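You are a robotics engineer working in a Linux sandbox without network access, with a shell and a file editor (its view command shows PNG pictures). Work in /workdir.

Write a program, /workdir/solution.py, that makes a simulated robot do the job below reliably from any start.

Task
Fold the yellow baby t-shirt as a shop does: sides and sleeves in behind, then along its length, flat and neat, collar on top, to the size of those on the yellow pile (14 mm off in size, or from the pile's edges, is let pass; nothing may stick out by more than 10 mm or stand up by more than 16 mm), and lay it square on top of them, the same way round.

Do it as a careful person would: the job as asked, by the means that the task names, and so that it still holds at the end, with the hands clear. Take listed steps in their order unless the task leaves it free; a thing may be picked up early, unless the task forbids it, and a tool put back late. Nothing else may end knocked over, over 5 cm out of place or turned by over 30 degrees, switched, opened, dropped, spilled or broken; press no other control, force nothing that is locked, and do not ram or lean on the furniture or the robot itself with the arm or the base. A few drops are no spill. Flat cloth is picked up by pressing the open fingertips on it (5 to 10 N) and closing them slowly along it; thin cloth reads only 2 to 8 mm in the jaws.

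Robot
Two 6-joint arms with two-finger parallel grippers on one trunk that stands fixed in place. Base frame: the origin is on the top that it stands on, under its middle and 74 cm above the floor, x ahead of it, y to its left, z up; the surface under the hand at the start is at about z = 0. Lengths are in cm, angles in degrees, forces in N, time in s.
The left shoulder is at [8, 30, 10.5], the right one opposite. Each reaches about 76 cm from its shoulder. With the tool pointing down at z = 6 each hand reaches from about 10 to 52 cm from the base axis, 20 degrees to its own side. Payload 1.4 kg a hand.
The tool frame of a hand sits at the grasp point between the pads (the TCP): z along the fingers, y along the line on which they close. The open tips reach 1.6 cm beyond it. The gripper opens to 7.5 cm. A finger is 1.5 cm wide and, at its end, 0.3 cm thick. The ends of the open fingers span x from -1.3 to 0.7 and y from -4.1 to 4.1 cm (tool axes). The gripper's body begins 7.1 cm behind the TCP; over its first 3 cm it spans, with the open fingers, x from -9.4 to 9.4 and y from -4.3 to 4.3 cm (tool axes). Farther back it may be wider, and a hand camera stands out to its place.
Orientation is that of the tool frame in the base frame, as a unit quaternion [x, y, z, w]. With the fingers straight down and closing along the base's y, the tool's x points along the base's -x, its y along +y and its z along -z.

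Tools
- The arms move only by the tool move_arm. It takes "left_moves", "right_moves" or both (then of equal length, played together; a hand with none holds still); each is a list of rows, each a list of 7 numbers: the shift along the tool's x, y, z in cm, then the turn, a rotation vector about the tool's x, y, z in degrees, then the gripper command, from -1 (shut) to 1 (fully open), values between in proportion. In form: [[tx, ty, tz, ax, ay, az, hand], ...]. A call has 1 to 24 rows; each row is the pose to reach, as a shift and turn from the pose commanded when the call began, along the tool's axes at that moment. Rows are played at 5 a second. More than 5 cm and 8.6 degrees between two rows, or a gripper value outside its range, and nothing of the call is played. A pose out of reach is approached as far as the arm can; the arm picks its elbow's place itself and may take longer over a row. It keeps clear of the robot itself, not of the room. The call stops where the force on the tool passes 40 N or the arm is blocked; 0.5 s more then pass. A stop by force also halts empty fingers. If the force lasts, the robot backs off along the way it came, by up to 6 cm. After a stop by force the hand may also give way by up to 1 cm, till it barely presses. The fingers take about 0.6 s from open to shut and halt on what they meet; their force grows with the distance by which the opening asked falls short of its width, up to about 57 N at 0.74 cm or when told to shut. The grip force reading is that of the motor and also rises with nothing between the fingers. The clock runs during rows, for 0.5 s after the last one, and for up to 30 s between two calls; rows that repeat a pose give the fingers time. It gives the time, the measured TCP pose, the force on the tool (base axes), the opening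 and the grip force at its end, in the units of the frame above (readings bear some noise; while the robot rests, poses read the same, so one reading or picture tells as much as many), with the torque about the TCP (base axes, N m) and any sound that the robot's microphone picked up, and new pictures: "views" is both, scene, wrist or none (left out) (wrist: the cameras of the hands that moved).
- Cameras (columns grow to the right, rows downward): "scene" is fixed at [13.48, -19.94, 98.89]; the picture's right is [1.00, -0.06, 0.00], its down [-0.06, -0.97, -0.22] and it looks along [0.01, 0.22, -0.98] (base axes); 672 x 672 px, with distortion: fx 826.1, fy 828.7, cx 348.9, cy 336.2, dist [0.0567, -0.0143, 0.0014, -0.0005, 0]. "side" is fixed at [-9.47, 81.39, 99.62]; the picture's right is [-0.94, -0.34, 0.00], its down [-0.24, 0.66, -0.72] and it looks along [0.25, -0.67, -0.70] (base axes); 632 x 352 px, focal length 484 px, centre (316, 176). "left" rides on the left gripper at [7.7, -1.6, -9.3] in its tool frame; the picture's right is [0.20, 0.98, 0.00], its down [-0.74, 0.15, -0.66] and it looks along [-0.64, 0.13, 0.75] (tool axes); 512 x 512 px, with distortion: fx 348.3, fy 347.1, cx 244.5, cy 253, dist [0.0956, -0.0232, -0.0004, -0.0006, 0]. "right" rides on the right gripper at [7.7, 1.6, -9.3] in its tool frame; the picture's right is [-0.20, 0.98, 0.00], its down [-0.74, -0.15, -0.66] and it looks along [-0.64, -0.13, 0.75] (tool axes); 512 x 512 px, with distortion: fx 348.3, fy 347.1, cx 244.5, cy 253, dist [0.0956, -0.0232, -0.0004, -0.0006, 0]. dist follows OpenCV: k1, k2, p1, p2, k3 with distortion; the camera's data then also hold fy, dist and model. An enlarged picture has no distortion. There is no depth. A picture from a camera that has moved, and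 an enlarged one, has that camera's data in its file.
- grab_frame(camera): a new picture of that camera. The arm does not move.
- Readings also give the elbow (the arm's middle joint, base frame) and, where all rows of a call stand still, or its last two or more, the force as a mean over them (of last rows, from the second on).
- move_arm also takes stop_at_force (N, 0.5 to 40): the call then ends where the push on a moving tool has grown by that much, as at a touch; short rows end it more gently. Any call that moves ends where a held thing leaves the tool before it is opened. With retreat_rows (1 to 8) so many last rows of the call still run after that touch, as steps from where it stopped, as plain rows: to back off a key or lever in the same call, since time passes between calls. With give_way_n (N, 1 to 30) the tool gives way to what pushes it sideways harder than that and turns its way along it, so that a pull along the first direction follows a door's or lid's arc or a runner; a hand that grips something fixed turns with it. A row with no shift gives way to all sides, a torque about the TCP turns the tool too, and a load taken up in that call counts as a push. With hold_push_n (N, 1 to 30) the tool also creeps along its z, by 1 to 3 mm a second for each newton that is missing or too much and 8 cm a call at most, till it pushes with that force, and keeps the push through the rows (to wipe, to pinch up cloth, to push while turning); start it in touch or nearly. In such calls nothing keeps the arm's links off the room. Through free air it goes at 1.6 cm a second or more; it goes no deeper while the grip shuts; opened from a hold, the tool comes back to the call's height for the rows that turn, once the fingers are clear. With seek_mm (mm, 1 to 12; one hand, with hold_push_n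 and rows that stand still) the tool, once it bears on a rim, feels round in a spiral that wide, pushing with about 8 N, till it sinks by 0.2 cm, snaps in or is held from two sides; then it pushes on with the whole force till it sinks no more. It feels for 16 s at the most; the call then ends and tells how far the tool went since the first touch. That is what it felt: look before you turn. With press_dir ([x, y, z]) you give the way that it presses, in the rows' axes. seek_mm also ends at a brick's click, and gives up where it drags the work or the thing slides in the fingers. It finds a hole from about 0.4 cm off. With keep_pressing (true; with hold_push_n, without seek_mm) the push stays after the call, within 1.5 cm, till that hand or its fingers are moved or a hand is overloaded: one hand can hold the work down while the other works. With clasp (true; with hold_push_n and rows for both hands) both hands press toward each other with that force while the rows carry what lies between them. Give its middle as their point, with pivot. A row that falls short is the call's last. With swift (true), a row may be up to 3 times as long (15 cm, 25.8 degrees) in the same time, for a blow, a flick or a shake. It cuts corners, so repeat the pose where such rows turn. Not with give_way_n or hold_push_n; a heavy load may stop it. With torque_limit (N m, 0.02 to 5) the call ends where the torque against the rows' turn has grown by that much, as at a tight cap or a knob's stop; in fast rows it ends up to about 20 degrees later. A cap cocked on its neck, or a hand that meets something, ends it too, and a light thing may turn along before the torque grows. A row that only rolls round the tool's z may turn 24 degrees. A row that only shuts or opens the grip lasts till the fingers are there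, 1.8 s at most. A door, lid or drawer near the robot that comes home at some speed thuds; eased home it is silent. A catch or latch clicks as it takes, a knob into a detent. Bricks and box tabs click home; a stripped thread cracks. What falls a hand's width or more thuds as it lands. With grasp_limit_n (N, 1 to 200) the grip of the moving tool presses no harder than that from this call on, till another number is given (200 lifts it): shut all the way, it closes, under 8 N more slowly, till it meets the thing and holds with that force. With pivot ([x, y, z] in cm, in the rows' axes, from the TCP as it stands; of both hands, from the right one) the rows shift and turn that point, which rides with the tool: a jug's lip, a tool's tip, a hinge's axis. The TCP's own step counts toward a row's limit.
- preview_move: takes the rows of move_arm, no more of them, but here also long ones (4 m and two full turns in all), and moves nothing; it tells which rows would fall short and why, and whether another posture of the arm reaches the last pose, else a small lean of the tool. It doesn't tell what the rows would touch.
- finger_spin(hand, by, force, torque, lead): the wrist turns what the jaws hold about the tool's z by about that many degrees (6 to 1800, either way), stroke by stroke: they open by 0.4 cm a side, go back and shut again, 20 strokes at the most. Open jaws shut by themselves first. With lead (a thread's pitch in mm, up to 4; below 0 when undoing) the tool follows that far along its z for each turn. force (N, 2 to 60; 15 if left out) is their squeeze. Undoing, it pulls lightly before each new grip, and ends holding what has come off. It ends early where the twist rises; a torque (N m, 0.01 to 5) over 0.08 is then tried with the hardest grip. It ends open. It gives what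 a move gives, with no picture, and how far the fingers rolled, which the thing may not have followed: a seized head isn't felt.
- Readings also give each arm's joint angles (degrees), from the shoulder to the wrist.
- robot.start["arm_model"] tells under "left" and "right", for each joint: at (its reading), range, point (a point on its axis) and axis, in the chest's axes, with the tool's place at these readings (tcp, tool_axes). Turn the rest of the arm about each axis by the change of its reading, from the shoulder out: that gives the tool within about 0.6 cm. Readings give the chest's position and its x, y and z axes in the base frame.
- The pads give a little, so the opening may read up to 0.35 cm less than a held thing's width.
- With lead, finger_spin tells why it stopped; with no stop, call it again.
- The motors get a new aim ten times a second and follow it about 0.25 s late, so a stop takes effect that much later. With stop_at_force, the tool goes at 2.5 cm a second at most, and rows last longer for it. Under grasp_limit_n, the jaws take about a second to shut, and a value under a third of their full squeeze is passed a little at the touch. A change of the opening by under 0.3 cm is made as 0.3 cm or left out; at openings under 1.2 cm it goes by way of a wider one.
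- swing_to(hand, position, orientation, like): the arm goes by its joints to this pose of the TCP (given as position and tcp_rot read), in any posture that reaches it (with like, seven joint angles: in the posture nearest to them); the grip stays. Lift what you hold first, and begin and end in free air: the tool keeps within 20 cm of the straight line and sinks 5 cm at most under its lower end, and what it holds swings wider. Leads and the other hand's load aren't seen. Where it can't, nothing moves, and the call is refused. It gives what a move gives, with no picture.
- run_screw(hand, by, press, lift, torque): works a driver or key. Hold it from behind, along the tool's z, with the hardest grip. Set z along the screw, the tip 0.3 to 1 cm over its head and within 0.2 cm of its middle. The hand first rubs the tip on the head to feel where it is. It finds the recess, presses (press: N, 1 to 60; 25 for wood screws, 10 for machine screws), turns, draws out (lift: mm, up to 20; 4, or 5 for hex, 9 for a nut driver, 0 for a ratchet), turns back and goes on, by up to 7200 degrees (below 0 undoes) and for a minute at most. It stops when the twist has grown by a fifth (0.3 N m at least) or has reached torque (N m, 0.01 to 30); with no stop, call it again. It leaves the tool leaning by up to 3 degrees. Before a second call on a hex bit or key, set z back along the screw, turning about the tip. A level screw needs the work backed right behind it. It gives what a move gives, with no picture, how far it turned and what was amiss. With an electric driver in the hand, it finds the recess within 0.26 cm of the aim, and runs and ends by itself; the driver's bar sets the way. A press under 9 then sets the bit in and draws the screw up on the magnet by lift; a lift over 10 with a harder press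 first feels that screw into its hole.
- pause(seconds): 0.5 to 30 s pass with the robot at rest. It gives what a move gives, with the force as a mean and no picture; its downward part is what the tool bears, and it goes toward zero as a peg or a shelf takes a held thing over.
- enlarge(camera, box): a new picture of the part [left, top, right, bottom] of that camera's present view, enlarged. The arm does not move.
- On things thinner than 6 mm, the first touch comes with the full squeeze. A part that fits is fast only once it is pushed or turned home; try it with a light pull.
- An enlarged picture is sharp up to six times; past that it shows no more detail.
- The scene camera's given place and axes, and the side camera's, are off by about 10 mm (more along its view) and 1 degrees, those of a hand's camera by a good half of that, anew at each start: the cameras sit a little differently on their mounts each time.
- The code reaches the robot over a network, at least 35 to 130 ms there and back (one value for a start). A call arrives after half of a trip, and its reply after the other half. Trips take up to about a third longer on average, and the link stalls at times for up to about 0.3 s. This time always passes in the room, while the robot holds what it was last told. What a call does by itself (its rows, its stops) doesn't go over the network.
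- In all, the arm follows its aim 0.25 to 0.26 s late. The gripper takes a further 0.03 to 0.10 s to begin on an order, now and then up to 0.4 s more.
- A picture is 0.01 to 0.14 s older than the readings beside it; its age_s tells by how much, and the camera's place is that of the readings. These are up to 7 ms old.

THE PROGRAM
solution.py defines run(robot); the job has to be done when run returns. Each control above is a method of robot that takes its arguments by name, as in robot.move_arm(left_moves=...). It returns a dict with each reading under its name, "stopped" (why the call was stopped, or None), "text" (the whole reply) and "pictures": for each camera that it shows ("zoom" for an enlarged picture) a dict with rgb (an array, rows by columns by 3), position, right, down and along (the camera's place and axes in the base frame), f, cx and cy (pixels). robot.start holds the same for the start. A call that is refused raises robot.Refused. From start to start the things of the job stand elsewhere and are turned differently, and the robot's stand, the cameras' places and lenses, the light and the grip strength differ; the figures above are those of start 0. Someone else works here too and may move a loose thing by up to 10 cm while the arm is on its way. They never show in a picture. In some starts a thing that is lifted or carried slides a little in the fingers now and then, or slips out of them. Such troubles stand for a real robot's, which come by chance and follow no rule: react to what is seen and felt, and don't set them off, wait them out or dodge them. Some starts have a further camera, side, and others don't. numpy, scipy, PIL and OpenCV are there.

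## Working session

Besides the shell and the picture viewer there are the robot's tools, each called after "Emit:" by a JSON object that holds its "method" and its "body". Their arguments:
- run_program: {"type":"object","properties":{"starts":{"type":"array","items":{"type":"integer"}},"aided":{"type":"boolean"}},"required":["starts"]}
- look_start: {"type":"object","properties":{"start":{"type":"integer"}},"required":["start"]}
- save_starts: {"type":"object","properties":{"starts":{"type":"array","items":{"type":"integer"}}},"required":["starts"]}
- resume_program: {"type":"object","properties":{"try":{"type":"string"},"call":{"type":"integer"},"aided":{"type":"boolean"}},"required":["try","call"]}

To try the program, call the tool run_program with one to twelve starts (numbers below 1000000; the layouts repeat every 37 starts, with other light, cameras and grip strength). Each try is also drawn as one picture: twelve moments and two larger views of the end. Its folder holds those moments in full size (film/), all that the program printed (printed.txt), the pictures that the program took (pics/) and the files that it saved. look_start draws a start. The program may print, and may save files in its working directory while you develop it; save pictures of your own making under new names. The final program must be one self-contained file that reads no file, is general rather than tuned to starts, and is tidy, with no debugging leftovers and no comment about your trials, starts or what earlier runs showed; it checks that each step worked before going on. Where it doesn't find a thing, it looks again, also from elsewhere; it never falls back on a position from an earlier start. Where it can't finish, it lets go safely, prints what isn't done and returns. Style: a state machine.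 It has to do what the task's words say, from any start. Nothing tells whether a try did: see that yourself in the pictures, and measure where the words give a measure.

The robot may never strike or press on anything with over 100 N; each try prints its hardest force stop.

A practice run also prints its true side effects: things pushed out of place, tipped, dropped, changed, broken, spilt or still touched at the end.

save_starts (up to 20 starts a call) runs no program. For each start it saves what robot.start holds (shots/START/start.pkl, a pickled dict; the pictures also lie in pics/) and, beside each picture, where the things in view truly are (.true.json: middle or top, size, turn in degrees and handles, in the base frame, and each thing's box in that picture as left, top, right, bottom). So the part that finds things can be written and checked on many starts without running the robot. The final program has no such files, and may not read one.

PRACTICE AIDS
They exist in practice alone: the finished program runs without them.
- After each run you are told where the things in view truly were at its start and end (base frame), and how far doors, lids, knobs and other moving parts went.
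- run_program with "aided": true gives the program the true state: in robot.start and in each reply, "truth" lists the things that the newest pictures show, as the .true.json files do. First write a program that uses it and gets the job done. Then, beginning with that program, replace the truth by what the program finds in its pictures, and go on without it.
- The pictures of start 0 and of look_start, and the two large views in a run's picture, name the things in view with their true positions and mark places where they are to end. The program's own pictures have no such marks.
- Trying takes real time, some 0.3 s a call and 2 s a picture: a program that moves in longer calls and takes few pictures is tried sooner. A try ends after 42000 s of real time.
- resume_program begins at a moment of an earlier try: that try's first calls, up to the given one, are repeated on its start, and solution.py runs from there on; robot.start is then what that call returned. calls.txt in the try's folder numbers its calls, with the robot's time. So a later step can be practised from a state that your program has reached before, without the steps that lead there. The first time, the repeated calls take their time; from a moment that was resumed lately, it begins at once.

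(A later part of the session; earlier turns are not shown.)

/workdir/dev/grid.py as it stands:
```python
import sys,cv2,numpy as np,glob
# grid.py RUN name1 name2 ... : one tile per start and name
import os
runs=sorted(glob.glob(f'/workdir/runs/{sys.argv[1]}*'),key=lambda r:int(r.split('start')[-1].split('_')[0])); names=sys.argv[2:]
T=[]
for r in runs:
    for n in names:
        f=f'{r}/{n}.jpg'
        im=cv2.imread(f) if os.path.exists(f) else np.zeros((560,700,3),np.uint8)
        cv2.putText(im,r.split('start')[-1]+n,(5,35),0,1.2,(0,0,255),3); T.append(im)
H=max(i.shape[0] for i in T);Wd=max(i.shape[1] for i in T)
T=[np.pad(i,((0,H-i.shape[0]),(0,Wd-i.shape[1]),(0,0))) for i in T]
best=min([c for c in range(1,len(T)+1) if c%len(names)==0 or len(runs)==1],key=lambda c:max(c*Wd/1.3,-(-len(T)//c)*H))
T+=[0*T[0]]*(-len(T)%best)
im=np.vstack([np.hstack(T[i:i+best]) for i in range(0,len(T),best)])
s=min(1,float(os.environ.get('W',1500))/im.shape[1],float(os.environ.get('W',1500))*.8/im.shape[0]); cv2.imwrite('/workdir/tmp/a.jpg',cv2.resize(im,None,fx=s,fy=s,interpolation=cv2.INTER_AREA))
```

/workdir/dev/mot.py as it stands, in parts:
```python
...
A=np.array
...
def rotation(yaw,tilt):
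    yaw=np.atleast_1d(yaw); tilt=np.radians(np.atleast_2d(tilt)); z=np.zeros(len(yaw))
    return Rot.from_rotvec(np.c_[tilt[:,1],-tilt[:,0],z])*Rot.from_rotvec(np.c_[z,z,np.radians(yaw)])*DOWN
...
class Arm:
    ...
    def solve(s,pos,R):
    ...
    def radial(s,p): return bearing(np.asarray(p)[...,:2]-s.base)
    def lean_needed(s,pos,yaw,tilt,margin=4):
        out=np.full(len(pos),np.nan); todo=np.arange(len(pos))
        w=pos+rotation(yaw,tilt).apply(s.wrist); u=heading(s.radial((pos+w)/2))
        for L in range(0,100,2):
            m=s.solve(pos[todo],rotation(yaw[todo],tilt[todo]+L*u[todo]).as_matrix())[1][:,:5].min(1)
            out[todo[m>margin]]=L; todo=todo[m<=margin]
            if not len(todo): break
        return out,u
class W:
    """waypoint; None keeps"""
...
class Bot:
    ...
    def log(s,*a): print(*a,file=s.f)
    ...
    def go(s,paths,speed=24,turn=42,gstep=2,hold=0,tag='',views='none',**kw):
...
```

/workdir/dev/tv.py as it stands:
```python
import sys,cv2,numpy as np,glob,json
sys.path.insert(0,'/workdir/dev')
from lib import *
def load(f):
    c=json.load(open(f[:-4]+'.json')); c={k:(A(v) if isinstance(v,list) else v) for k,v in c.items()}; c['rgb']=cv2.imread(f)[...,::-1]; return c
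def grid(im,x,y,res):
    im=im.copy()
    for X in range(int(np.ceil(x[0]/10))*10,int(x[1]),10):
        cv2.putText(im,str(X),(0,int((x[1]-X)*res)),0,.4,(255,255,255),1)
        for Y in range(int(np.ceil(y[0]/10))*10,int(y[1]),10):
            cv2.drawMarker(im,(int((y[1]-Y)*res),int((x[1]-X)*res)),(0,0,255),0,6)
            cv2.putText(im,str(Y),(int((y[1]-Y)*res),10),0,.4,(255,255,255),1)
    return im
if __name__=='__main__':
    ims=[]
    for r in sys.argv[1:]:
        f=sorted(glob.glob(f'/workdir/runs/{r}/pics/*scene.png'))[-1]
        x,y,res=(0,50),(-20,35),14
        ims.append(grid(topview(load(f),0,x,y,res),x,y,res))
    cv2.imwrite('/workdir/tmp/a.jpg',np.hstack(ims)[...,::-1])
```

Emit:
{"method": "run_program", "body": {"starts": [0,2,16,3,10,13,20,17,26,14,21,23], "aided": true}}

```text
start 0: the program ran to its end; ended at 38 s after 15 calls; force stops 0; side effects: baby tee is still touched; picture: runs/006_start0/film.png
truly, at the start (base frame, cm): yellow baby t-shirt middle [20.5, 1.5, 1.7], its own corners (two of the hem, then the upper outer ends) [[21.0, 5.8, 0.2], [18.4, 2.6, 0.2], [28.9, -4.2, 0.2], [13.4, -1.0, 1.2]], the middle of its top edge [16.7, 9.4, 0.3], 35% lying open; folded baby t-shirt middle [22.5, -26.2, 5.0], turned -89.0 degrees; folded baby t-shirt middle [22.9, -26.9, 3.0], turned -88.0 degrees; folded baby t-shirt middle [23.2, -26.4, 1.0], turned -91.0 degrees; aloe sample pack middle [5.5, 54.5, 1.2], turned -86.0 degrees
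truly, at the end (base frame, cm): yellow baby t-shirt middle [14.8, 18.3, 2.2], its own corners (two of the hem, then the upper outer ends) [[19.1, 28.6, 0.2], [15.8, 23.4, 0.2], [22.1, 9.9, 0.1], [17.0, 24.4, 1.6]], the middle of its top edge [6.0, 15.8, 1.4], 27% lying open; folded baby t-shirt middle [22.5, -26.2, 5.0], turned -89.0 degrees; folded baby t-shirt middle [22.9, -26.9, 3.0], turned -88.0 degrees; folded baby t-shirt middle [23.2, -26.4, 1.0], turned -91.0 degrees
!! lay STOP left  (row 16: joint 4 at its end (1 is at the shoulder); short by 1.8 cm and 4.0 degrees)
STOP lay None
!! park STOP left  (row 1: joint 4 at its end (1 is at the shoulder); short by 0.3 cm and 6.0 degrees)
STOP park None

start 2: the program ran to its end; ended at 34 s after 16 calls; force stops 0; side effects: none; picture: runs/006_start2/film.png
truly, at the start (base frame, cm): yellow baby t-shirt middle [17.6, 3.3, 1.7], its own corners (two of the hem, then the upper outer ends) [[20.8, 6.2, 0.2], [16.8, 5.5, 0.2], [20.2, -6.5, 0.2], [10.6, 6.1, 1.2]], the middle of its top edge [20.0, 11.7, 0.3], 35% lying open; folded baby t-shirt middle [23.2, -32.2, 5.0], turned -67.0 degrees; folded baby t-shirt middle [23.6, -32.5, 3.0], turned -66.0 degrees; folded baby t-shirt middle [23.9, -31.6, 1.0], turned -68.0 degrees; camomile sample pack middle [24.5, 54.5, 1.2], turned -88.0 degrees; aloe sample pack middle [5.5, 54.5, 1.2], turned -86.0 degrees
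truly, at the end (base frame, cm): yellow baby t-shirt middle [31.2, -1.4, 0.5], its own corners (two of the hem, then the upper outer ends) [[48.3, 11.9, 0.2], [47.4, -9.6, 0.2], [25.9, -15.1, 0.5], [24.6, 12.2, 0.1]], the middle of its top edge [15.7, -2.2, 0.2], 89% lying open; folded baby t-shirt middle [23.2, -32.2, 5.0], turned -67.0 degrees; folded baby t-shirt middle [23.6, -32.5, 3.0], turned -66.0 degrees; folded baby t-shirt middle [23.9, -31.6, 1.0], turned -68.0 degrees; camomile sample pack middle [24.5, 54.5, 1.2], turned -88.0 degrees; rose sample pack middle [15.0, 54.5, 1.2], turned -95.0 degrees; aloe sample pack middle [5.5, 54.5, 1.2], turned -86.0 degrees; teal sample box inner wall middle [15.0, 68.2, 0.2], turned to -0.0 degrees (shut 90.0, open 0.0); teal sample box wall top middle [15.0, 70.9, 0.2], turned to -0.0 degrees (shut 90.0, open 0.0); teal sample box right front ear middle [27.6, 73.6, 0.2], turned to -0.0 degrees (shut 90.0, open 0.0); teal sample box front wall middle [15.0, 73.7, 0.2], turned to -0.0 degrees (shut 90.0, open 0.0); teal sample box left front ear middle [2.4, 73.6, 0.2], turned to -0.0 degrees (shut 90.0, open 0.0)
truly, parts that move: teal sample box inner wall turns from 90 (shut) to 0 (open) degrees: -0 at the start, -0 to -0 on the way, -0 at the end; teal sample box wall top turns from 90 (shut) to 0 (open) degrees: -0 at the start, -0 to -0 on the way, -0 at the end; teal sample box right front ear turns from 90 (shut) to 0 (open) degrees: -0 at the start, -0 to -0 on the way, -0 at the end; teal sample box front wall turns from 90 (shut) to 0 (open) degrees: -0 at the start, -0 to -0 on the way, -0 at the end; teal sample box left front ear turns from 90 (shut) to 0 (open) degrees: -0 at the start, -0 to -0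 on the way, -0 at the end; teal sample box right side turns from 90 (shut) to 0 (open) degrees: 0 at the start, 0 to 0 on the way, 0 at the end

start 16: the program ran to its end; ended at 34 s after 15 calls; force stops 0; side effects: none; picture: runs/006_start16/film.png
truly, at the start (base frame, cm): yellow baby t-shirt middle [20.2, 4.6, 1.7], its own corners (two of the hem, then the upper outer ends) [[20.7, 8.9, 0.2], [18.1, 5.7, 0.2], [28.5, -1.2, 0.2], [13.0, 2.1, 1.2]], the middle of its top edge [16.5, 12.5, 0.3], 35% lying open; folded baby t-shirt middle [23.8, -21.9, 5.0], turned -61.0 degrees; folded baby t-shirt middle [24.3, -22.6, 3.0], turned -59.0 degrees; folded baby t-shirt middle [24.4, -21.6, 1.0], turned -62.0 degrees; camomile sample pack middle [24.5, 54.5, 1.2], turned -88.0 degrees; rose sample pack middle [15.0, 54.5, 1.2], turned -95.0 degrees; aloe sample pack middle [5.5, 54.5, 1.2], turned -86.0 degrees
truly, at the end (base frame, cm): yellow baby t-shirt middle [14.7, 11.1, 1.8], its own corners (two of the hem, then the upper outer ends) [[10.2, 23.2, 1.0], [7.9, 1.6, 0.4], [20.3, -3.9, 0.1], [14.0, 28.4, 0.1]], the middle of its top edge [13.0, 9.9, 0.2], 33% lying open; folded baby t-shirt middle [23.8, -21.9, 5.0], turned -61.0 degrees; folded baby t-shirt middle [24.3, -22.6, 3.0], turned -59.0 degrees; folded baby t-shirt middle [24.4, -21.6, 1.0], turned -62.0 degrees; rose sample pack middle [15.0, 54.5, 1.2], turned -95.0 degrees
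truly, parts that move: teal sample box inner wall turns from 90 (shut) to 0 (open) degrees: -0 at the start, -0 to -0 on the way, -0 at the end; teal sample box wall top turns from 90 (shut) to 0 (open) degrees: -0 at the start, -0 to -0 on the way, -0 at the end; teal sample box right front ear turns from 90 (shut) to 0 (open) degrees: -0 at the start, -0 to -0 on the way, -0 at the end; teal sample box front wall turns from 90 (shut) to 0 (open) degrees: -0 at the start, -0 to -0 on the way, -0 at the end; teal sample box left front ear turns from 90 (shut) to 0 (open) degrees: -0 at the start, -0 to -0 on the way, -0 at the end
!! lay STOP left  (row 14: joint 4 at its end (1 is at the shoulder); short by 0.4 cm and 1.0 degrees)
STOP lay None
!! park STOP left  (row 1: joint 4 at its end (1 is at the shoulder); short by 0.3 cm and 5.0 degrees)
STOP park None

start 3: the program ran to its end; ended at 32 s after 16 calls; force stops 0; side effects: none; picture: runs/006_start3/film.png
truly, at the start (base frame, cm): yellow baby t-shirt middle [23.9, 11.0, 1.7], its own corners (two of the hem, then the upper outer ends) [[22.2, 7.0, 0.2], [25.6, 9.3, 0.2], [17.5, 18.8, 0.2], [31.5, 11.3, 1.2]], the middle of its top edge [25.3, 2.3, 0.3], 35% lying open; folded baby t-shirt middle [33.9, 40.0, 5.0], turned 125.0 degrees; aloe sample pack middle [39.5, -39.5, 1.2], turned 94.0 degrees; folded baby t-shirt middle [33.5, 40.7, 3.0], turned 126.0 degrees; folded baby t-shirt middle [33.3, 39.9, 1.0], turned 123.0 degrees; rose sample pack middle [30.0, -39.5, 1.2], turned 85.0 degrees
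truly, at the end (base frame, cm): yellow baby t-shirt middle [20.5, -15.7, 1.7], its own corners (two of the hem, then the upper outer ends) [[16.2, -19.9, 0.9], [24.5, -19.1, 0.2], [23.3, -4.3, 0.1], [25.3, -16.3, 1.7]], the middle of its top edge [14.2, -22.3, 0.2], 32% lying open; folded baby t-shirt middle [33.9, 40.0, 5.0], turned 125.0 degrees; folded baby t-shirt middle [33.5, 40.7, 3.0], turned 126.0 degrees; rose sample pack middle [30.0, -39.5, 1.2], turned 85.0 degrees; camomile sample pack middle [20.5, -39.5, 1.2], turned 92.0 degrees; folded baby t-shirt middle [33.3, 39.9, 1.0], turned 123.0 degrees; teal sample box inner wall middle [30.0, -53.2, 0.2], turned to -0.0 degrees (shut 90.0, open 0.0); aloe sample pack middle [39.5, -39.5, 1.2], turned 94.0 degrees; teal sample box wall top middle [30.0, -55.9, 0.2], turned to -0.0 degrees (shut 90.0, open 0.0); teal sample box front wall middle [30.0, -58.7, 0.2], turned to -0.0 degrees (shut 90.0, open 0.0); teal sample box right front ear middle [17.4, -58.6, 0.2], turned to -0.0 degrees (shut 90.0, open 0.0); teal sample box left front ear middle [42.6, -58.6, 0.2], turned to -0.0 degrees (shut 90.0, open 0.0); teal sample box middle [30.0, -69.8, 0.2], turned -180.0 degrees; teal sample box right side middle [17.4, -69.8, 0.2], turned to 0.0 degrees (shut 90.0, open 0.0); teal sample box left side middle [42.6, -69.8, 0.2], turned to 0.0 degrees (shut 90.0, open 0.0); teal sample box back wall middle [30.0, -81.0, 0.2], turned to -0.0 degrees (shut 90.0, open 0.0)
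truly, parts that move: teal sample box inner wall turns from 90 (shut) to 0 (open) degrees: -0 at the start, -0 to -0 on the way, -0 at the end; teal sample box wall top turns from 90 (shut) to 0 (open) degrees: -0 at the start, -0 to -0 on the way, -0 at the end; teal sample box front wall turns from 90 (shut) to 0 (open) degrees: -0 at the start, -0 to -0 on the way, -0 at the end; teal sample box right front ear turns from 90 (shut) to 0 (open) degrees: -0 at the start, -0 to -0 on the way, -0 at the end; teal sample box left front ear turns from 90 (shut) to 0 (open) degrees: -0 at the start, -0 to -0 on the way, -0 at the end; teal sample box right side turns from 90 (shut) to 0 (open) degrees: 0 at the start, 0 to 0 on the way, 0 at the end; teal sample box left side turns from 90 (shut) to 0 (open) degrees: 0 at the start, 0 to 0 on the way, 0 at the end; teal sample box back wall turns from 90 (shut) to 0 (open) degrees: -0 at the start, -0 to -0 on the way, -0 at the end
!! pinch above STOP left  (row 12: the arm would meet the robot's body; short by 3.3 cm and 0.0 degrees)
STOP pinch above None
!! pinch down STOP left  (row 1: the arm would meet the robot's body; short by 1.3 cm and 0.0 degrees)
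STOP pinch down None
!! pinch above STOP left  (row 11: the arm would meet the other arm; short by 2.2 cm and 4.0 degrees)
!! pinch above STOP right (row 11: the arm would meet the other arm; short by 0.8 cm and 4.0 degrees)
STOP pinch above stopped in row 12 (left hand): the arm was blocked (arm near the other arm); the commanded pose is now the measured one
!! pinch down STOP left  (row 3: the arm would meet the other arm; short by 1.3 cm and 0.0 degrees)
!! pinch down STOP right (row 3: the arm would meet the other arm; short by 0.9 cm and 0.0 degrees)
STOP pinch down None

start 10: the program ran to its end; ended at 35 s after 15 calls; force stops 0; side effects: baby tee is still touched; picture: runs/006_start10/film.png
truly, at the start (base frame, cm): yellow baby t-shirt middle [20.5, 4.6, 1.7], its own corners (two of the hem, then the upper outer ends) [[19.6, 0.4, 0.2], [22.5, 3.3, 0.2], [12.7, 11.1, 0.2], [27.9, 6.4, 1.2]], the middle of its top edge [23.5, -3.6, 0.3], 35% lying open; folded baby t-shirt middle [28.6, 26.8, 5.0], turned 58.0 degrees; folded baby t-shirt middle [28.9, 27.7, 3.0], turned 59.0 degrees; folded baby t-shirt middle [28.2, 27.3, 1.0], turned 57.0 degrees; aloe sample pack middle [34.5, -49.5, 1.2], turned 94.0 degrees; rose sample pack middle [25.0, -49.5, 1.2], turned 85.0 degrees; camomile sample pack middle [15.5, -49.5, 1.2], turned 92.0 degrees; teal sample box inner wall middle [25.0, -63.2, 0.2], turned to -0.0 degrees (shut 90.0, open 0.0); teal sample box left front ear middle [37.6, -68.6, 0.2], turned to -0.0 degrees (shut 90.0, open 0.0); teal sample box wall top middle [25.0, -65.9, 0.2], turned to -0.0 degrees (shut 90.0, open 0.0); teal sample box front wall middle [25.0, -68.7, 0.2], turned to -0.0 degrees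 (shut 90.0, open 0.0)
truly, at the end (base frame, cm): yellow baby t-shirt middle [14.0, -16.2, 1.5], its own corners (two of the hem, then the upper outer ends) [[17.5, -19.8, 0.5], [22.6, -17.0, 0.2], [14.0, 2.0, 0.1], [18.7, -31.9, 0.9]], the middle of its top edge [15.5, -12.0, 0.2], 36% lying open; rose sample pack middle [25.0, -49.5, 1.2], turned 85.0 degrees; folded baby t-shirt middle [28.6, 26.8, 5.0], turned 58.0 degrees; aloe sample pack middle [34.5, -49.5, 1.2], turned 94.0 degrees; folded baby t-shirt middle [28.9, 27.7, 3.0], turned 59.0 degrees; camomile sample pack middle [15.5, -49.5, 1.2], turned 92.0 degrees; folded baby t-shirt middle [28.2, 27.3, 1.0], turned 57.0 degrees; teal sample box inner wall middle [25.0, -63.2, 0.2], turned to -0.0 degrees (shut 90.0, open 0.0); teal sample box wall top middle [25.0, -65.9, 0.2], turned to -0.0 degrees (shut 90.0, open 0.0); teal sample box front wall middle [25.0, -68.7, 0.2], turned to -0.0 degrees (shut 90.0, open 0.0); teal sample box left front ear middle [37.6, -68.6, 0.2], turned to -0.0 degrees (shut 90.0, open 0.0); teal sample box right front ear middle [12.4, -68.6, 0.2], turned to -0.0 degrees (shut 90.0, open 0.0); teal sample box middle [25.0, -79.8, 0.2], turned -180.0 degrees; teal sample box left side middle [37.6, -79.8, 0.2], turned to 0.0 degrees (shut 90.0, open 0.0); teal sample box right side middle [12.4, -79.8, 0.2], turned to 0.0 degrees (shut 90.0, open 0.0)
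truly, parts that move: teal sample box inner wall turns from 90 (shut) to 0 (open) degrees: -0 at the start, -0 to -0 on the way, -0 at the end; teal sample box left front ear turns from 90 (shut) to 0 (open) degrees: -0 at the start, -0 to -0 on the way, -0 at the end; teal sample box wall top turns from 90 (shut) to 0 (open) degrees: -0 at the start, -0 to -0 on the way, -0 at the end; teal sample box front wall turns from 90 (shut) to 0 (open) degrees: -0 at the start, -0 to -0 on the way, -0 at the end; teal sample box right front ear turns from 90 (shut) to 0 (open) degrees: -0 at the start, -0 to -0 on the way, -0 at the end; teal sample box right side turns from 90 (shut) to 0 (open) degrees: 0 at the start, 0 to 0 on the way, 0 at the end; teal sample box left side turns from 90 (shut) to 0 (open) degrees: 0 at the start, 0 to 0 on the way, 0 at the end
!! lay STOP right (row 14: joint 4 at its end (1 is at the shoulder); short by 1.9 cm and 4.0 degrees)
STOP lay None
!! park STOP right (row 1: joint 4 at its end (1 is at the shoulder); short by 0.9 cm and 6.0 degrees)
STOP park None
!! pinch above STOP left  (row 5: the arm would meet the other arm; short by 3.4 cm and 3.0 degrees)
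!! pinch above STOP right (row 5: the arm would meet the other arm; short by 1.1 cm and 4.0 degrees)
STOP pinch above None
!! pinch down STOP left  (row 1: the arm would meet the other arm; short by 1.6 cm and 0.0 degrees)
STOP pinch down None

start 13: the program ran to its end; ended at 32 s after 16 calls; force stops 0; side effects: none; picture: runs/006_start13/film.png
truly, at the start (base frame, cm): yellow baby t-shirt middle [27.5, 9.8, 1.7], its own corners (two of the hem, then the upper outer ends) [[25.1, 6.2, 0.2], [28.9, 7.9, 0.2], [22.5, 18.7, 0.2], [35.0, 8.9, 1.2]], the middle of its top edge [27.3, 1.1, 0.3], 35% lying open; aloe sample pack middle [34.5, -39.5, 1.2], turned 94.0 degrees; rose sample pack middle [25.0, -39.5, 1.2], turned 85.0 degrees; folded baby t-shirt middle [28.4, 50.5, 5.0], turned 76.0 degrees; folded baby t-shirt middle [28.4, 52.1, 3.0], turned 77.0 degrees; folded baby t-shirt middle [27.8, 51.7, 1.0], turned 74.0 degrees; camomile sample pack middle [15.5, -39.5, 1.2], turned 92.0 degrees; teal sample box inner wall middle [25.0, -53.2, 0.2], turned to -0.0 degrees (shut 90.0, open 0.0); teal sample box wall top middle [25.0, -55.9, 0.2], turned to -0.0 degrees (shut 90.0, open 0.0); teal sample box front wall middle [25.0, -58.7, 0.2], turned to -0.0 degrees (shut 90.0, open 0.0); teal sample box right front ear middle [12.4, -58.6, 0.2], turned to -0.0 degrees (shut 90.0, open 0.0); teal sample box middle [25.0, -69.8, 0.2], turned -180.0 degrees
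truly, at the end (base frame, cm): yellow baby t-shirt middle [26.5, 1.6, 0.6], its own corners (two of the hem, then the upper outer ends) [[9.5, -11.1, 0.2], [9.2, 12.0, 0.2], [31.1, 16.5, 0.1], [32.2, -12.3, 0.1]], the middle of its top edge [42.0, 1.7, 0.2], 89% lying open; folded baby t-shirt middle [28.4, 50.5, 5.0], turned 76.0 degrees; rose sample pack middle [25.0, -39.5, 1.2], turned 85.0 degrees; folded baby t-shirt middle [28.4, 52.1, 3.0], turned 77.0 degrees; folded baby t-shirt middle [27.8, 51.7, 1.0], turned 74.0 degrees; aloe sample pack middle [34.5, -39.5, 1.2], turned 94.0 degrees; camomile sample pack middle [15.5, -39.5, 1.2], turned 92.0 degrees; teal sample box inner wall middle [25.0, -53.2, 0.2], turned to -0.0 degrees (shut 90.0, open 0.0); teal sample box wall top middle [25.0, -55.9, 0.2], turned to -0.0 degrees (shut 90.0, open 0.0); teal sample box front wall middle [25.0, -58.7, 0.2], turned to -0.0 degrees (shut 90.0, open 0.0); teal sample box left front ear middle [37.6, -58.6, 0.2], turned to -0.0 degrees (shut 90.0, open 0.0); teal sample box middle [25.0, -69.8, 0.2], turned -180.0 degrees; teal sample box left side middle [37.6, -69.8, 0.2], turned to 0.0 degrees (shut 90.0, open 0.0); teal sample box back wall middle [25.0, -81.0, 0.2], turned to -0.0 degrees (shut 90.0, open 0.0); teal sample box left back ear middle [37.6, -80.9, 0.2], turned to 0.0 degrees (shut 90.0, open 0.0)
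truly, parts that move: teal sample box inner wall turns from 90 (shut) to 0 (open) degrees: -0 at the start, -0 to -0 on the way, -0 at the end; teal sample box wall top turns from 90 (shut) to 0 (open) degrees: -0 at the start, -0 to -0 on the way, -0 at the end; teal sample box front wall turns from 90 (shut) to 0 (open) degrees: -0 at the start, -0 to -0 on the way, -0 at the end; teal sample box right front ear turns from 90 (shut) to 0 (open) degrees: -0 at the start, -0 to -0 on the way, -0 at the end; teal sample box left front ear turns from 90 (shut) to 0 (open) degrees: -0 at the start, -0 to -0 on the way, -0 at the end; teal sample box left side turns from 90 (shut) to 0 (open) degrees: 0 at the start, 0 to 0 on the way, 0 at the end; teal sample box back wall turns from 90 (shut) to 0 (open) degrees: -0 at the start, -0 to -0 on the way, -0 at the end; teal sample box left back ear turns from 90 (shut) to 0 (open) degrees: 0 at the start, 0 to 0 on the way, 0 at the end

start 20: the program ran to its end; ended at 31 s after 15 calls; force stops 0; side effects: none; picture: runs/006_start20/film.png
truly, at the start (base frame, cm): yellow baby t-shirt middle [20.2, 13.7, 1.7], its own corners (two of the hem, then the upper outer ends) [[20.9, 18.0, 0.2], [18.2, 14.9, 0.2], [28.3, 7.6, 0.2], [13.0, 11.5, 1.2]], the middle of its top edge [16.8, 21.8, 0.3], 35% lying open; folded baby t-shirt middle [23.5, -17.6, 5.0], turned -109.0 degrees; folded baby t-shirt middle [23.4, -19.2, 3.0], turned -108.0 degrees; folded baby t-shirt middle [24.1, -18.7, 1.0], turned -111.0 degrees
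truly, at the end (base frame, cm): yellow baby t-shirt middle [20.2, 13.7, 1.7], its own corners (two of the hem, then the upper outer ends) [[20.9, 18.0, 0.2], [18.2, 14.9, 0.2], [28.3, 7.6, 0.2], [13.0, 11.5, 1.2]], the middle of its top edge [16.8, 21.8, 0.3], 35% lying open; folded baby t-shirt middle [23.5, -17.6, 5.0], turned -109.0 degrees; folded baby t-shirt middle [23.4, -19.2, 3.0], turned -108.0 degrees; folded baby t-shirt middle [24.1, -18.7, 1.0], turned -111.0 degrees
!! pinch above STOP left  (row 18: the arm would meet the robot's body; short by 0.8 cm and 0.0 degrees)
STOP pinch above None
!! pinch down STOP left  (row 1: the arm would meet the robot's body; short by 1.4 cm and 0.0 degrees)
STOP pinch down None
!! lay STOP left  (row 12: the arm would meet the robot's body; short by 2.4 cm and 0.0 degrees)
STOP lay None

start 17: the program ran to its end; ended at 41 s after 15 calls; force stops 0; side effects: none; picture: runs/006_start17/film.png
truly, at the start (base frame, cm): yellow baby t-shirt middle [17.0, -0.8, 1.7], its own corners (two of the hem, then the upper outer ends) [[19.2, 3.0, 0.2], [15.5, 1.0, 0.2], [22.5, -9.3, 0.2], [9.5, -0.3, 1.2]], the middle of its top edge [16.7, 8.0, 0.3], 35% lying open; folded baby t-shirt middle [31.4, -22.9, 5.0], turned -54.0 degrees; folded baby t-shirt middle [31.8, -23.6, 3.0], turned -53.0 degrees; folded baby t-shirt middle [31.9, -22.8, 1.0], turned -56.0 degrees; camomile sample pack middle [24.5, 54.5, 1.2], turned -88.0 degrees
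truly, at the end (base frame, cm): yellow baby t-shirt middle [15.7, -1.7, 1.6], its own corners (two of the hem, then the upper outer ends) [[18.3, 1.9, 0.2], [14.5, 0.4, 0.2], [20.8, -10.4, 0.1], [8.1, -0.5, 1.2]], the middle of its top edge [16.3, 7.1, 0.2], 35% lying open; camomile sample pack middle [24.5, 54.5, 1.2], turned -88.0 degrees; folded baby t-shirt middle [31.4, -22.9, 5.0], turned -54.0 degrees; folded baby t-shirt middle [31.8, -23.6, 3.0], turned -53.0 degrees; folded baby t-shirt middle [31.9, -22.8, 1.0], turned -56.0 degrees
!! pinch above STOP left  (row 16: the arm would meet the robot's body; short by 2.3 cm and 0.0 degrees)
STOP pinch above None
!! pinch down STOP left  (row 1: the arm would meet the robot's body; short by 1.0 cm and 0.0 degrees)
STOP pinch down None
!! pinch above STOP right (row 17: the arm would meet the robot's body; short by 1.1 cm and 4.0 degrees)
STOP pinch above None
!! pinch down STOP right (row 1: the arm would meet the robot's body; short by 1.5 cm and 0.0 degrees)
STOP pinch down None

start 26: the program ran to its end; ended at 36 s after 15 calls; force stops 0; side effects: none; picture: runs/006_start26/film.png
truly, at the start (base frame, cm): yellow baby t-shirt middle [17.4, -3.2, 1.7], its own corners (two of the hem, then the upper outer ends) [[19.2, 0.7, 0.2], [15.7, -1.6, 0.2], [23.7, -11.2, 0.2], [9.8, -3.4, 1.2]], the middle of its top edge [16.2, 5.4, 0.3], 34% lying open; folded baby t-shirt middle [27.4, -26.9, 5.0], turned -111.0 degrees; folded baby t-shirt middle [27.3, -28.5, 3.0], turned -110.0 degrees; folded baby t-shirt middle [28.0, -28.0, 1.0], turned -112.0 degrees
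truly, at the end (base frame, cm): yellow baby t-shirt middle [37.8, 23.9, 1.7], its own corners (two of the hem, then the upper outer ends) [[41.6, 28.1, 0.2], [29.4, 21.6, 0.2], [41.4, 17.0, 0.1], [27.5, 22.3, 0.2]], the middle of its top edge [40.7, 31.7, 0.2], 33% lying open; folded baby t-shirt middle [27.4, -26.9, 5.0], turned -111.0 degrees; folded baby t-shirt middle [27.3, -28.5, 3.0], turned -110.0 degrees; folded baby t-shirt middle [28.0, -28.0, 1.0], turned -112.0 degrees
!! pinch down STOP left  (row 1: the arm would meet the robot's body; short by 0.4 cm and 0.0 degrees)
STOP pinch down None
!! pinch above STOP right (row 19: the arm would meet the other arm; short by 1.0 cm and 1.0 degrees)
STOP pinch above None
!! pinch down STOP right (row 1: the arm would meet the other arm; short by 1.3 cm and 0.0 degrees)
STOP pinch down None

start 14: the program ran to its end; ended at 28 s after 15 calls; force stops 0; side effects: none; picture: runs/006_start14/film.png
truly, at the start (base frame, cm): yellow baby t-shirt middle [29.6, 6.1, 1.7], its own corners (two of the hem, then the upper outer ends) [[26.2, 3.5, 0.2], [30.3, 3.8, 0.2], [27.9, 16.1, 0.2], [36.4, 2.7, 1.2]], the middle of its top edge [26.5, -2.1, 0.3], 35% lying open; folded baby t-shirt middle [34.0, 40.0, 5.0], turned 84.0 degrees; folded baby t-shirt middle [33.9, 41.1, 3.0], turned 85.0 degrees; folded baby t-shirt middle [33.4, 40.8, 1.0], turned 82.0 degrees; aloe sample pack middle [39.5, -44.5, 1.2], turned 94.0 degrees; rose sample pack middle [30.0, -44.5, 1.2], turned 85.0 degrees; camomile sample pack middle [20.5, -44.5, 1.2], turned 92.0 degrees; teal sample box inner wall middle [30.0, -58.2, 0.2], turned to -0.0 degrees (shut 90.0, open 0.0); teal sample box wall top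 middle [30.0, -60.9, 0.2], turned to -0.0 degrees (shut 90.0, open 0.0); teal sample box left front ear middle [42.6, -63.6, 0.2], turned to -0.0 degrees (shut 90.0, open 0.0); teal sample box front wall middle [30.0, -63.7, 0.2], turned to -0.0 degrees (shut 90.0, open 0.0)
truly, at the end (base frame, cm): yellow baby t-shirt middle [30.9, 5.6, 0.8], its own corners (two of the hem, then the upper outer ends) [[17.3, -6.6, 0.4], [16.1, 16.5, 0.7], [44.3, 17.6, 1.3], [33.6, -10.6, 0.1]], the middle of its top edge [29.1, 9.2, 0.8], 66% lying open; folded baby t-shirt middle [34.0, 40.0, 5.0], turned 84.0 degrees; rose sample pack middle [30.0, -44.5, 1.2], turned 85.0 degrees; folded baby t-shirt middle [33.9, 41.1, 3.0], turned 85.0 degrees; camomile sample pack middle [20.5, -44.5, 1.2], turned 92.0 degrees; folded baby t-shirt middle [33.4, 40.8, 1.0], turned 82.0 degrees; aloe sample pack middle [39.5, -44.5, 1.2], turned 94.0 degrees; teal sample box inner wall middle [30.0, -58.2, 0.2], turned to -0.0 degrees (shut 90.0, open 0.0); teal sample box wall top middle [30.0, -60.9, 0.2], turned to -0.0 degrees (shut 90.0, open 0.0); teal sample box front wall middle [30.0, -63.7, 0.2], turned to -0.0 degrees (shut 90.0, open 0.0); teal sample box right front ear middle [17.4, -63.6, 0.2], turned to -0.0 degrees (shut 90.0, open 0.0); teal sample box left front ear middle [42.6, -63.6, 0.2], turned to -0.0 degrees (shut 90.0, open 0.0); teal sample box middle [30.0, -74.8, 0.2], turned -180.0 degrees; teal sample box right side middle [17.4, -74.8, 0.2], turned to 0.0 degrees (shut 90.0, open 0.0); teal sample box left side middle [42.6, -74.8, 0.2], turned to 0.0 degrees (shut 90.0, open 0.0)
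truly, parts that move: teal sample box inner wall turns from 90 (shut) to 0 (open) degrees: -0 at the start, -0 to -0 on the way, -0 at the end; teal sample box wall top turns from 90 (shut) to 0 (open) degrees: -0 at the start, -0 to -0 on the way, -0 at the end; teal sample box left front ear turns from 90 (shut) to 0 (open) degrees: -0 at the start, -0 to -0 on the way, -0 at the end; teal sample box front wall turns from 90 (shut) to 0 (open) degrees: -0 at the start, -0 to -0 on the way, -0 at the end; teal sample box right side turns from 90 (shut) to 0 (open) degrees: 0 at the start, 0 to 0 on the way, 0 at the end; teal sample box left side turns from 90 (shut) to 0 (open) degrees: 0 at the start, 0 to 0 on the way, 0 at the end; teal sample box right front ear turns from 90 (shut) to 0 (open) degrees: -0 at the start, -0 to -0 on the way, -0 at the end

start 21: the program ran to its end; ended at 31 s after 15 calls; force stops 0; side effects: none; picture: runs/006_start21/film.png
truly, at the start (base frame, cm): yellow baby t-shirt middle [18.8, 3.4, 1.7], its own corners (two of the hem, then the upper outer ends) [[15.7, 0.4, 0.2], [19.8, 1.3, 0.2], [15.9, 13.1, 0.2], [26.0, 0.9, 1.2]], the middle of its top edge [16.8, -5.1, 0.3], 35% lying open; folded baby t-shirt middle [25.3, 30.6, 5.0], turned 73.0 degrees; folded baby t-shirt middle [25.4, 32.2, 3.0], turned 74.0 degrees; folded baby t-shirt middle [24.8, 31.8, 1.0], turned 72.0 degrees; rose sample pack middle [25.0, -54.5, 1.2], turned 85.0 degrees; camomile sample pack middle [15.5, -54.5, 1.2], turned 92.0 degrees
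truly, at the end (base frame, cm): yellow baby t-shirt middle [35.9, -2.6, 0.8], its own corners (two of the hem, then the upper outer ends) [[21.9, -17.1, 0.2], [20.7, 7.5, 0.2], [45.1, 14.1, 1.7], [43.6, -17.1, 1.1]], the middle of its top edge [36.0, -2.2, 0.6], 69% lying open; folded baby t-shirt middle [25.3, 30.6, 5.0], turned 73.0 degrees; folded baby t-shirt middle [25.4, 32.2, 3.0], turned 74.0 degrees; folded baby t-shirt middle [24.8, 31.8, 1.0], turned 72.0 degrees; rose sample pack middle [25.0, -54.5, 1.2], turned 85.0 degrees; aloe sample pack middle [34.5, -54.5, 1.2], turned 94.0 degrees; camomile sample pack middle [15.5, -54.5, 1.2], turned 92.0 degrees; teal sample box inner wall middle [25.0, -68.2, 0.2], turned to -0.0 degrees (shut 90.0, open 0.0); teal sample box wall top middle [25.0, -70.9, 0.2], turned to -0.0 degrees (shut 90.0, open 0.0); teal sample box front wall middle [25.0, -73.7, 0.2], turned to -0.0 degrees (shut 90.0, open 0.0); teal sample box left front ear middle [37.6, -73.6, 0.2], turned to -0.0 degrees (shut 90.0, open 0.0)
truly, parts that move: teal sample box inner wall turns from 90 (shut) to 0 (open) degrees: -0 at the start, -0 to -0 on the way, -0 at the end; teal sample box wall top turns from 90 (shut) to 0 (open) degrees: -0 at the start, -0 to -0 on the way, -0 at the end; teal sample box front wall turns from 90 (shut) to 0 (open) degrees: -0 at the start, -0 to -0 on the way, -0 at the end; teal sample box left front ear turns from 90 (shut) to 0 (open) degrees: -0 at the start, -0 to -0 on the way, -0 at the end

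start 23: the program ran to its end; ended at 32 s after 15 calls; force stops 0; side effects: none; picture: runs/006_start23/film.png
truly, at the start (base frame, cm): yellow baby t-shirt middle [20.3, 1.3, 1.7], its own corners (two of the hem, then the upper outer ends) [[18.5, -2.6, 0.2], [22.0, -0.4, 0.2], [14.2, 9.4, 0.2], [27.9, 1.4, 1.2]], the middle of its top edge [21.4, -7.4, 0.3], 34% lying open; folded baby t-shirt middle [24.9, 32.3, 5.0], turned 100.0 degrees; folded baby t-shirt middle [24.5, 32.4, 3.0], turned 101.0 degrees; folded baby t-shirt middle [24.1, 31.7, 1.0], turned 99.0 degrees
truly, at the end (base frame, cm): yellow baby t-shirt middle [34.2, -8.5, 0.9], its own corners (two of the hem, then the upper outer ends) [[24.3, -25.4, 0.2], [18.6, -0.6, 0.8], [34.1, 9.7, 0.3], [41.6, -20.3, 0.8]], the middle of its top edge [31.9, -8.1, 1.8], 61% lying open; folded baby t-shirt middle [24.9, 32.3, 5.0], turned 100.0 degrees; folded baby t-shirt middle [24.5, 32.4, 3.0], turned 101.0 degrees; folded baby t-shirt middle [24.1, 31.7, 1.0], turned 99.0 degrees; rose sample pack middle [25.0, -54.5, 1.2], turned 85.0 degrees; aloe sample pack middle [34.5, -54.5, 1.2], turned 94.0 degrees; camomile sample pack middle [15.5, -54.5, 1.2], turned 92.0 degrees; teal sample box inner wall middle [25.0, -68.2, 0.2], turned to -0.0 degrees (shut 90.0, open 0.0); teal sample box wall top middle [25.0, -70.9, 0.2], turned to -0.0 degrees (shut 90.0, open 0.0); teal sample box front wall middle [25.0, -73.7, 0.2], turned to -0.0 degrees (shut 90.0, open 0.0); teal sample box left front ear middle [37.6, -73.6, 0.2], turned to -0.0 degrees (shut 90.0, open 0.0)
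truly, parts that move: teal sample box inner wall turns from 90 (shut) to 0 (open) degrees: -0 at the start, -0 to -0 on the way, -0 at the end; teal sample box wall top turns from 90 (shut) to 0 (open) degrees: -0 at the start, -0 to -0 on the way, -0 at the end; teal sample box front wall turns from 90 (shut) to 0 (open) degrees: -0 at the start, -0 to -0 on the way, -0 at the end; teal sample box left front ear turns from 90 (shut) to 0 (open) degrees: -0 at the start, -0 to -0 on the way, -0 at the end
```

```bash
cd /workdir; W=1900 python3 dev/grid.py 006 a b
```

```text
(no output)
```

View /workdir/tmp/a.jpg

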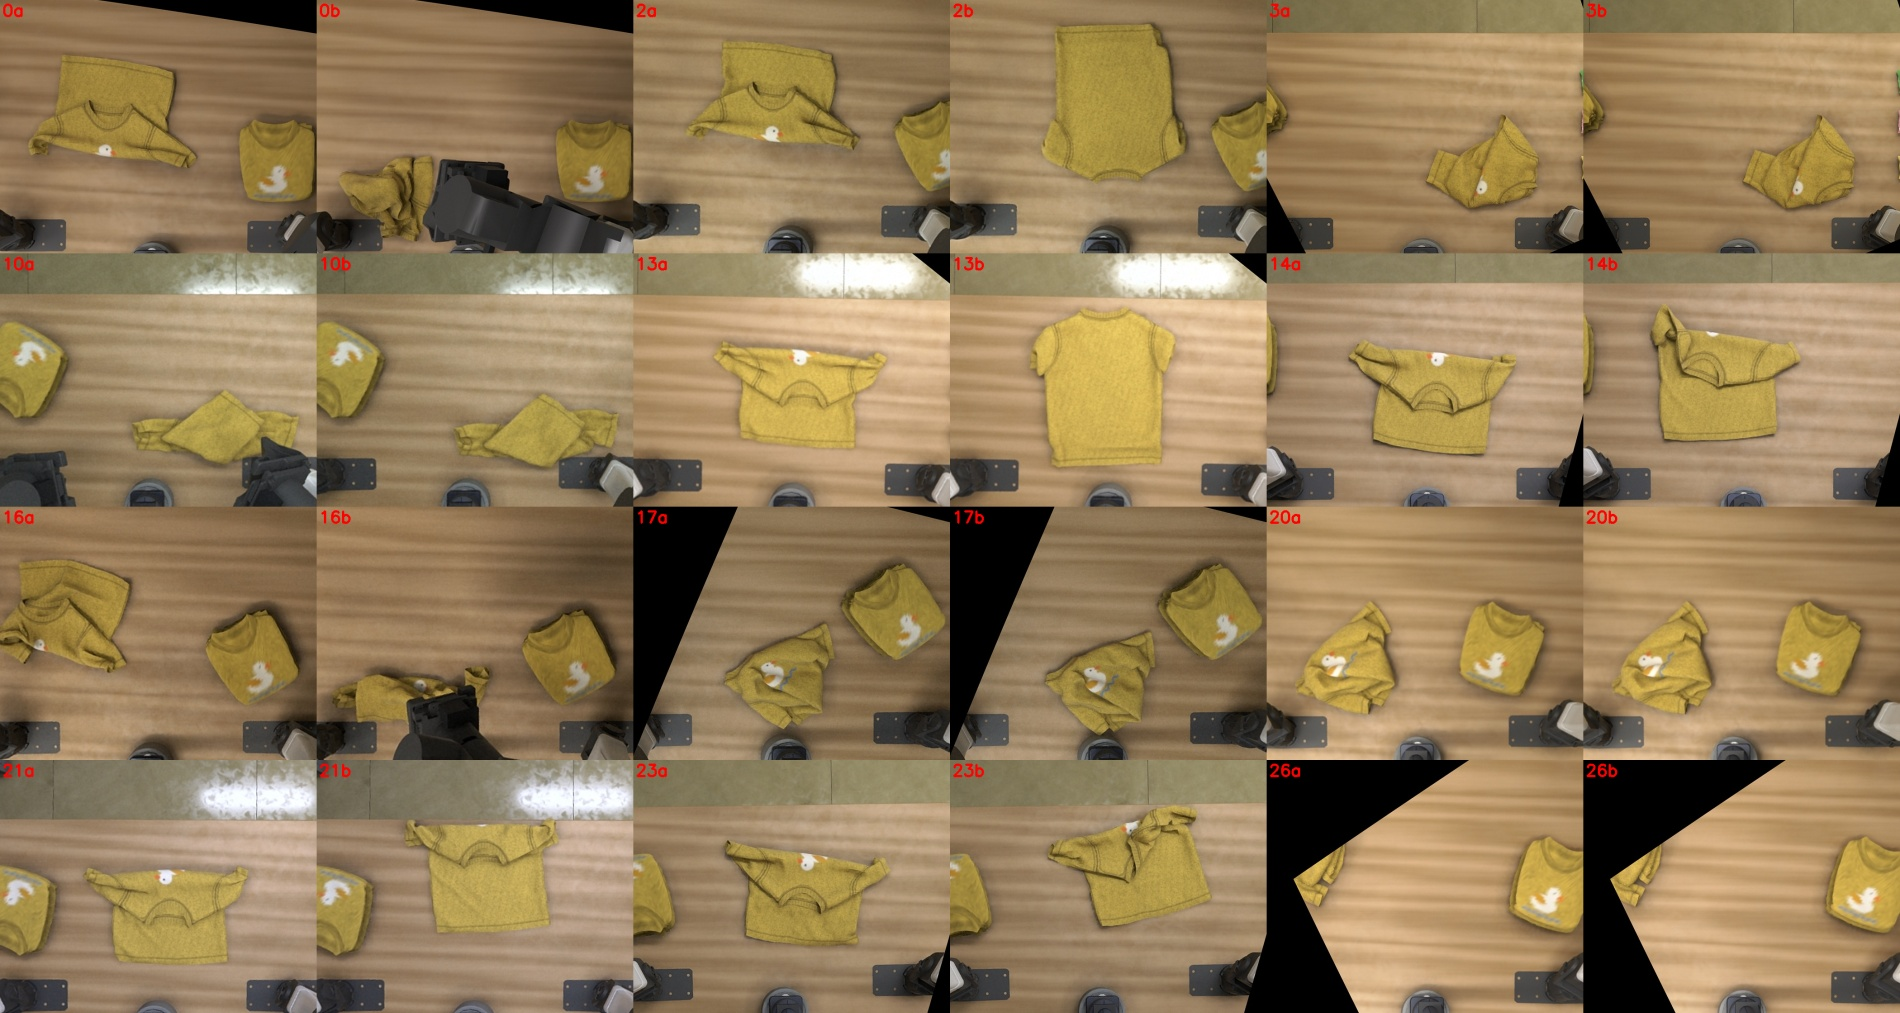

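```bash
cd /workdir
cat > solution.py <<'E'
import sys; sys.path.insert(0,'/workdir/dev')
from steps import *
def run(robot):
    b=Bot(robot); rng=np.random.default_rng(b.start); out=[]
    h='left'
    b.go({'right':W([26,-48,16],-40),'left':W([30,14,12],-35)})
    p0,R0=b.cmd[h]; t0=time.time()
    while time.time()-t0<330:
        p=A([rng.uniform(7,24),rng.uniform(-18,32),rng.choice([1.5,1.5,1.5,8,rng.uniform(10,36)])])
        yaw=b.arm[h].radial(p)+rng.uniform(-110,110); tilt=rng.normal(0,14,2)*rng.integers(0,2)
        L,u=b.arm[h].lean_needed(p[None],A([yaw]),tilt[None])
        if np.isnan(L[0]): continue
        R=rotation(yaw,tilt+L[0]*u[0])[0]
        if b.arm[h].solve(p[None],R.as_matrix()[None])[1].min()<2: continue
        r=robot.preview_move(left_moves=[[*map(float,R0.inv().apply(p-p0)),*map(float,(R0.inv()*R).as_rotvec(degrees=True)),0]])
        out.append((p,R.as_quat(),r['text']))
        if len(out)==1: b.log({k:v for k,v in r.items() if k!='truth'})
    pickle.dump((b.arm,out),open('probe.pkl','wb'))
E
python3 dev/tv.py 006_start13 006_start2
```

```text
(no output)
```

Emit:
{"method": "run_program", "body": {"starts": [26,33]}}

```text
start 26: the program ran to its end; ended at 197 s after 2382 calls; force stops 0; side effects: none; picture: runs/007_start26/film.png
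truly, at the start (base frame, cm): yellow baby t-shirt middle [17.4, -3.2, 1.7], its own corners (two of the hem, then the upper outer ends) [[19.2, 0.7, 0.2], [15.7, -1.6, 0.2], [23.7, -11.2, 0.2], [9.8, -3.4, 1.2]], the middle of its top edge [16.2, 5.4, 0.3], 34% lying open; folded baby t-shirt middle [27.4, -26.9, 5.0], turned -111.0 degrees; folded baby t-shirt middle [27.3, -28.5, 3.0], turned -110.0 degrees; folded baby t-shirt middle [28.0, -28.0, 1.0], turned -112.0 degrees
truly, at the end (base frame, cm): yellow baby t-shirt middle [17.4, -3.2, 1.7], its own corners (two of the hem, then the upper outer ends) [[19.2, 0.7, 0.2], [15.7, -1.6, 0.2], [23.7, -11.2, 0.2], [9.8, -3.4, 1.2]], the middle of its top edge [16.2, 5.4, 0.3], 34% lying open; folded baby t-shirt middle [27.4, -26.9, 5.0], turned -111.0 degrees; folded baby t-shirt middle [27.3, -28.5, 3.0], turned -110.0 degrees; folded baby t-shirt middle [28.0, -28.0, 1.0], turned -112.0 degrees

start 33: the program ran to its end; ended at 197 s after 2374 calls; force stops 0; side effects: none; picture: runs/007_start33/film.png
truly, at the start (base frame, cm): yellow baby t-shirt middle [19.8, -1.3, 1.7], its own corners (two of the hem, then the upper outer ends) [[22.7, 1.9, 0.2], [18.7, 0.8, 0.2], [23.5, -10.8, 0.2], [12.5, 0.7, 1.2]], the middle of its top edge [21.2, 7.3, 0.3], 34% lying open; folded baby t-shirt middle [30.9, -31.1, 5.0], turned -118.0 degrees; folded baby t-shirt middle [30.6, -32.2, 3.0], turned -117.0 degrees; folded baby t-shirt middle [31.4, -31.8, 1.0], turned -120.0 degrees
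truly, at the end (base frame, cm): yellow baby t-shirt middle [19.8, -1.3, 1.7], its own corners (two of the hem, then the upper outer ends) [[22.7, 1.9, 0.2], [18.7, 0.8, 0.2], [23.5, -10.8, 0.2], [12.5, 0.7, 1.2]], the middle of its top edge [21.2, 7.3, 0.3], 34% lying open; folded baby t-shirt middle [30.9, -31.1, 5.0], turned -118.0 degrees; folded baby t-shirt middle [30.6, -32.2, 3.0], turned -117.0 degrees; folded baby t-shirt middle [31.4, -31.8, 1.0], turned -120.0 degrees
```

```bash
cd /workdir; cat runs/007_start26/log.txt; python3 - <<'E'
import sys;sys.path.insert(0,'dev')
import pickle,re,collections
from mot import *
o=sum([pickle.load(open(f'runs/007_start{s}/probe.pkl','rb'))[1] for s in (26,33)],[])
print(len(o))
for k,v in collections.Counter(re.sub(r'-?\d+\.?\d*','N',t) for _,_,t in o).most_common(8): print(v,k[:330])
E
```

```text
 #1 t=1.6 w=1 | l [30.  14.2 11.9] d=[-0.   0.2 -0.1] o=7.51 | r [ 26.  -48.1  15.9] d=[-0.1 -0.1 -0.1] o=7.51 
{'stopped': None, 'text': 'every row is in reach', 'every row is in reach': '', 'pictures': {}}
4754
3730 every row is in reach
563 left hand would fall short: row N (row N: the arm would meet the robot's body; short by N cm and N degrees; no clear posture reaches the last pose from here; it does with the tool turned by [N, N, N] degrees about the base axes)
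437 left hand would fall short: row N (row N: the arm would meet the robot's body; short by N cm and N degrees; no clear posture reaches the last pose from here)
13 left hand would fall short: row N (row N: the arm would meet the other arm; short by N cm and N degrees; no clear posture reaches the last pose from here; it does with the tool turned by [N, N, N] degrees about the base axes)
6 left hand would fall short: row N (row N: the arm would meet the robot's body; short by N cm and N degrees; another posture of the arm reaches the last pose)
3 left hand would fall short: row N (row N: joint N at its end (N is at the shoulder); short by N cm and N degrees; another posture of the arm reaches the last pose)
1 left hand would fall short: row N (row N: the arm would meet the other arm; short by N cm and N degrees; no clear posture reaches the last pose from here)
1 left hand would fall short: row N (row N: joint N at its end (N is at the shoulder); short by N cm and N degrees; no clear posture reaches the last pose from here)
```

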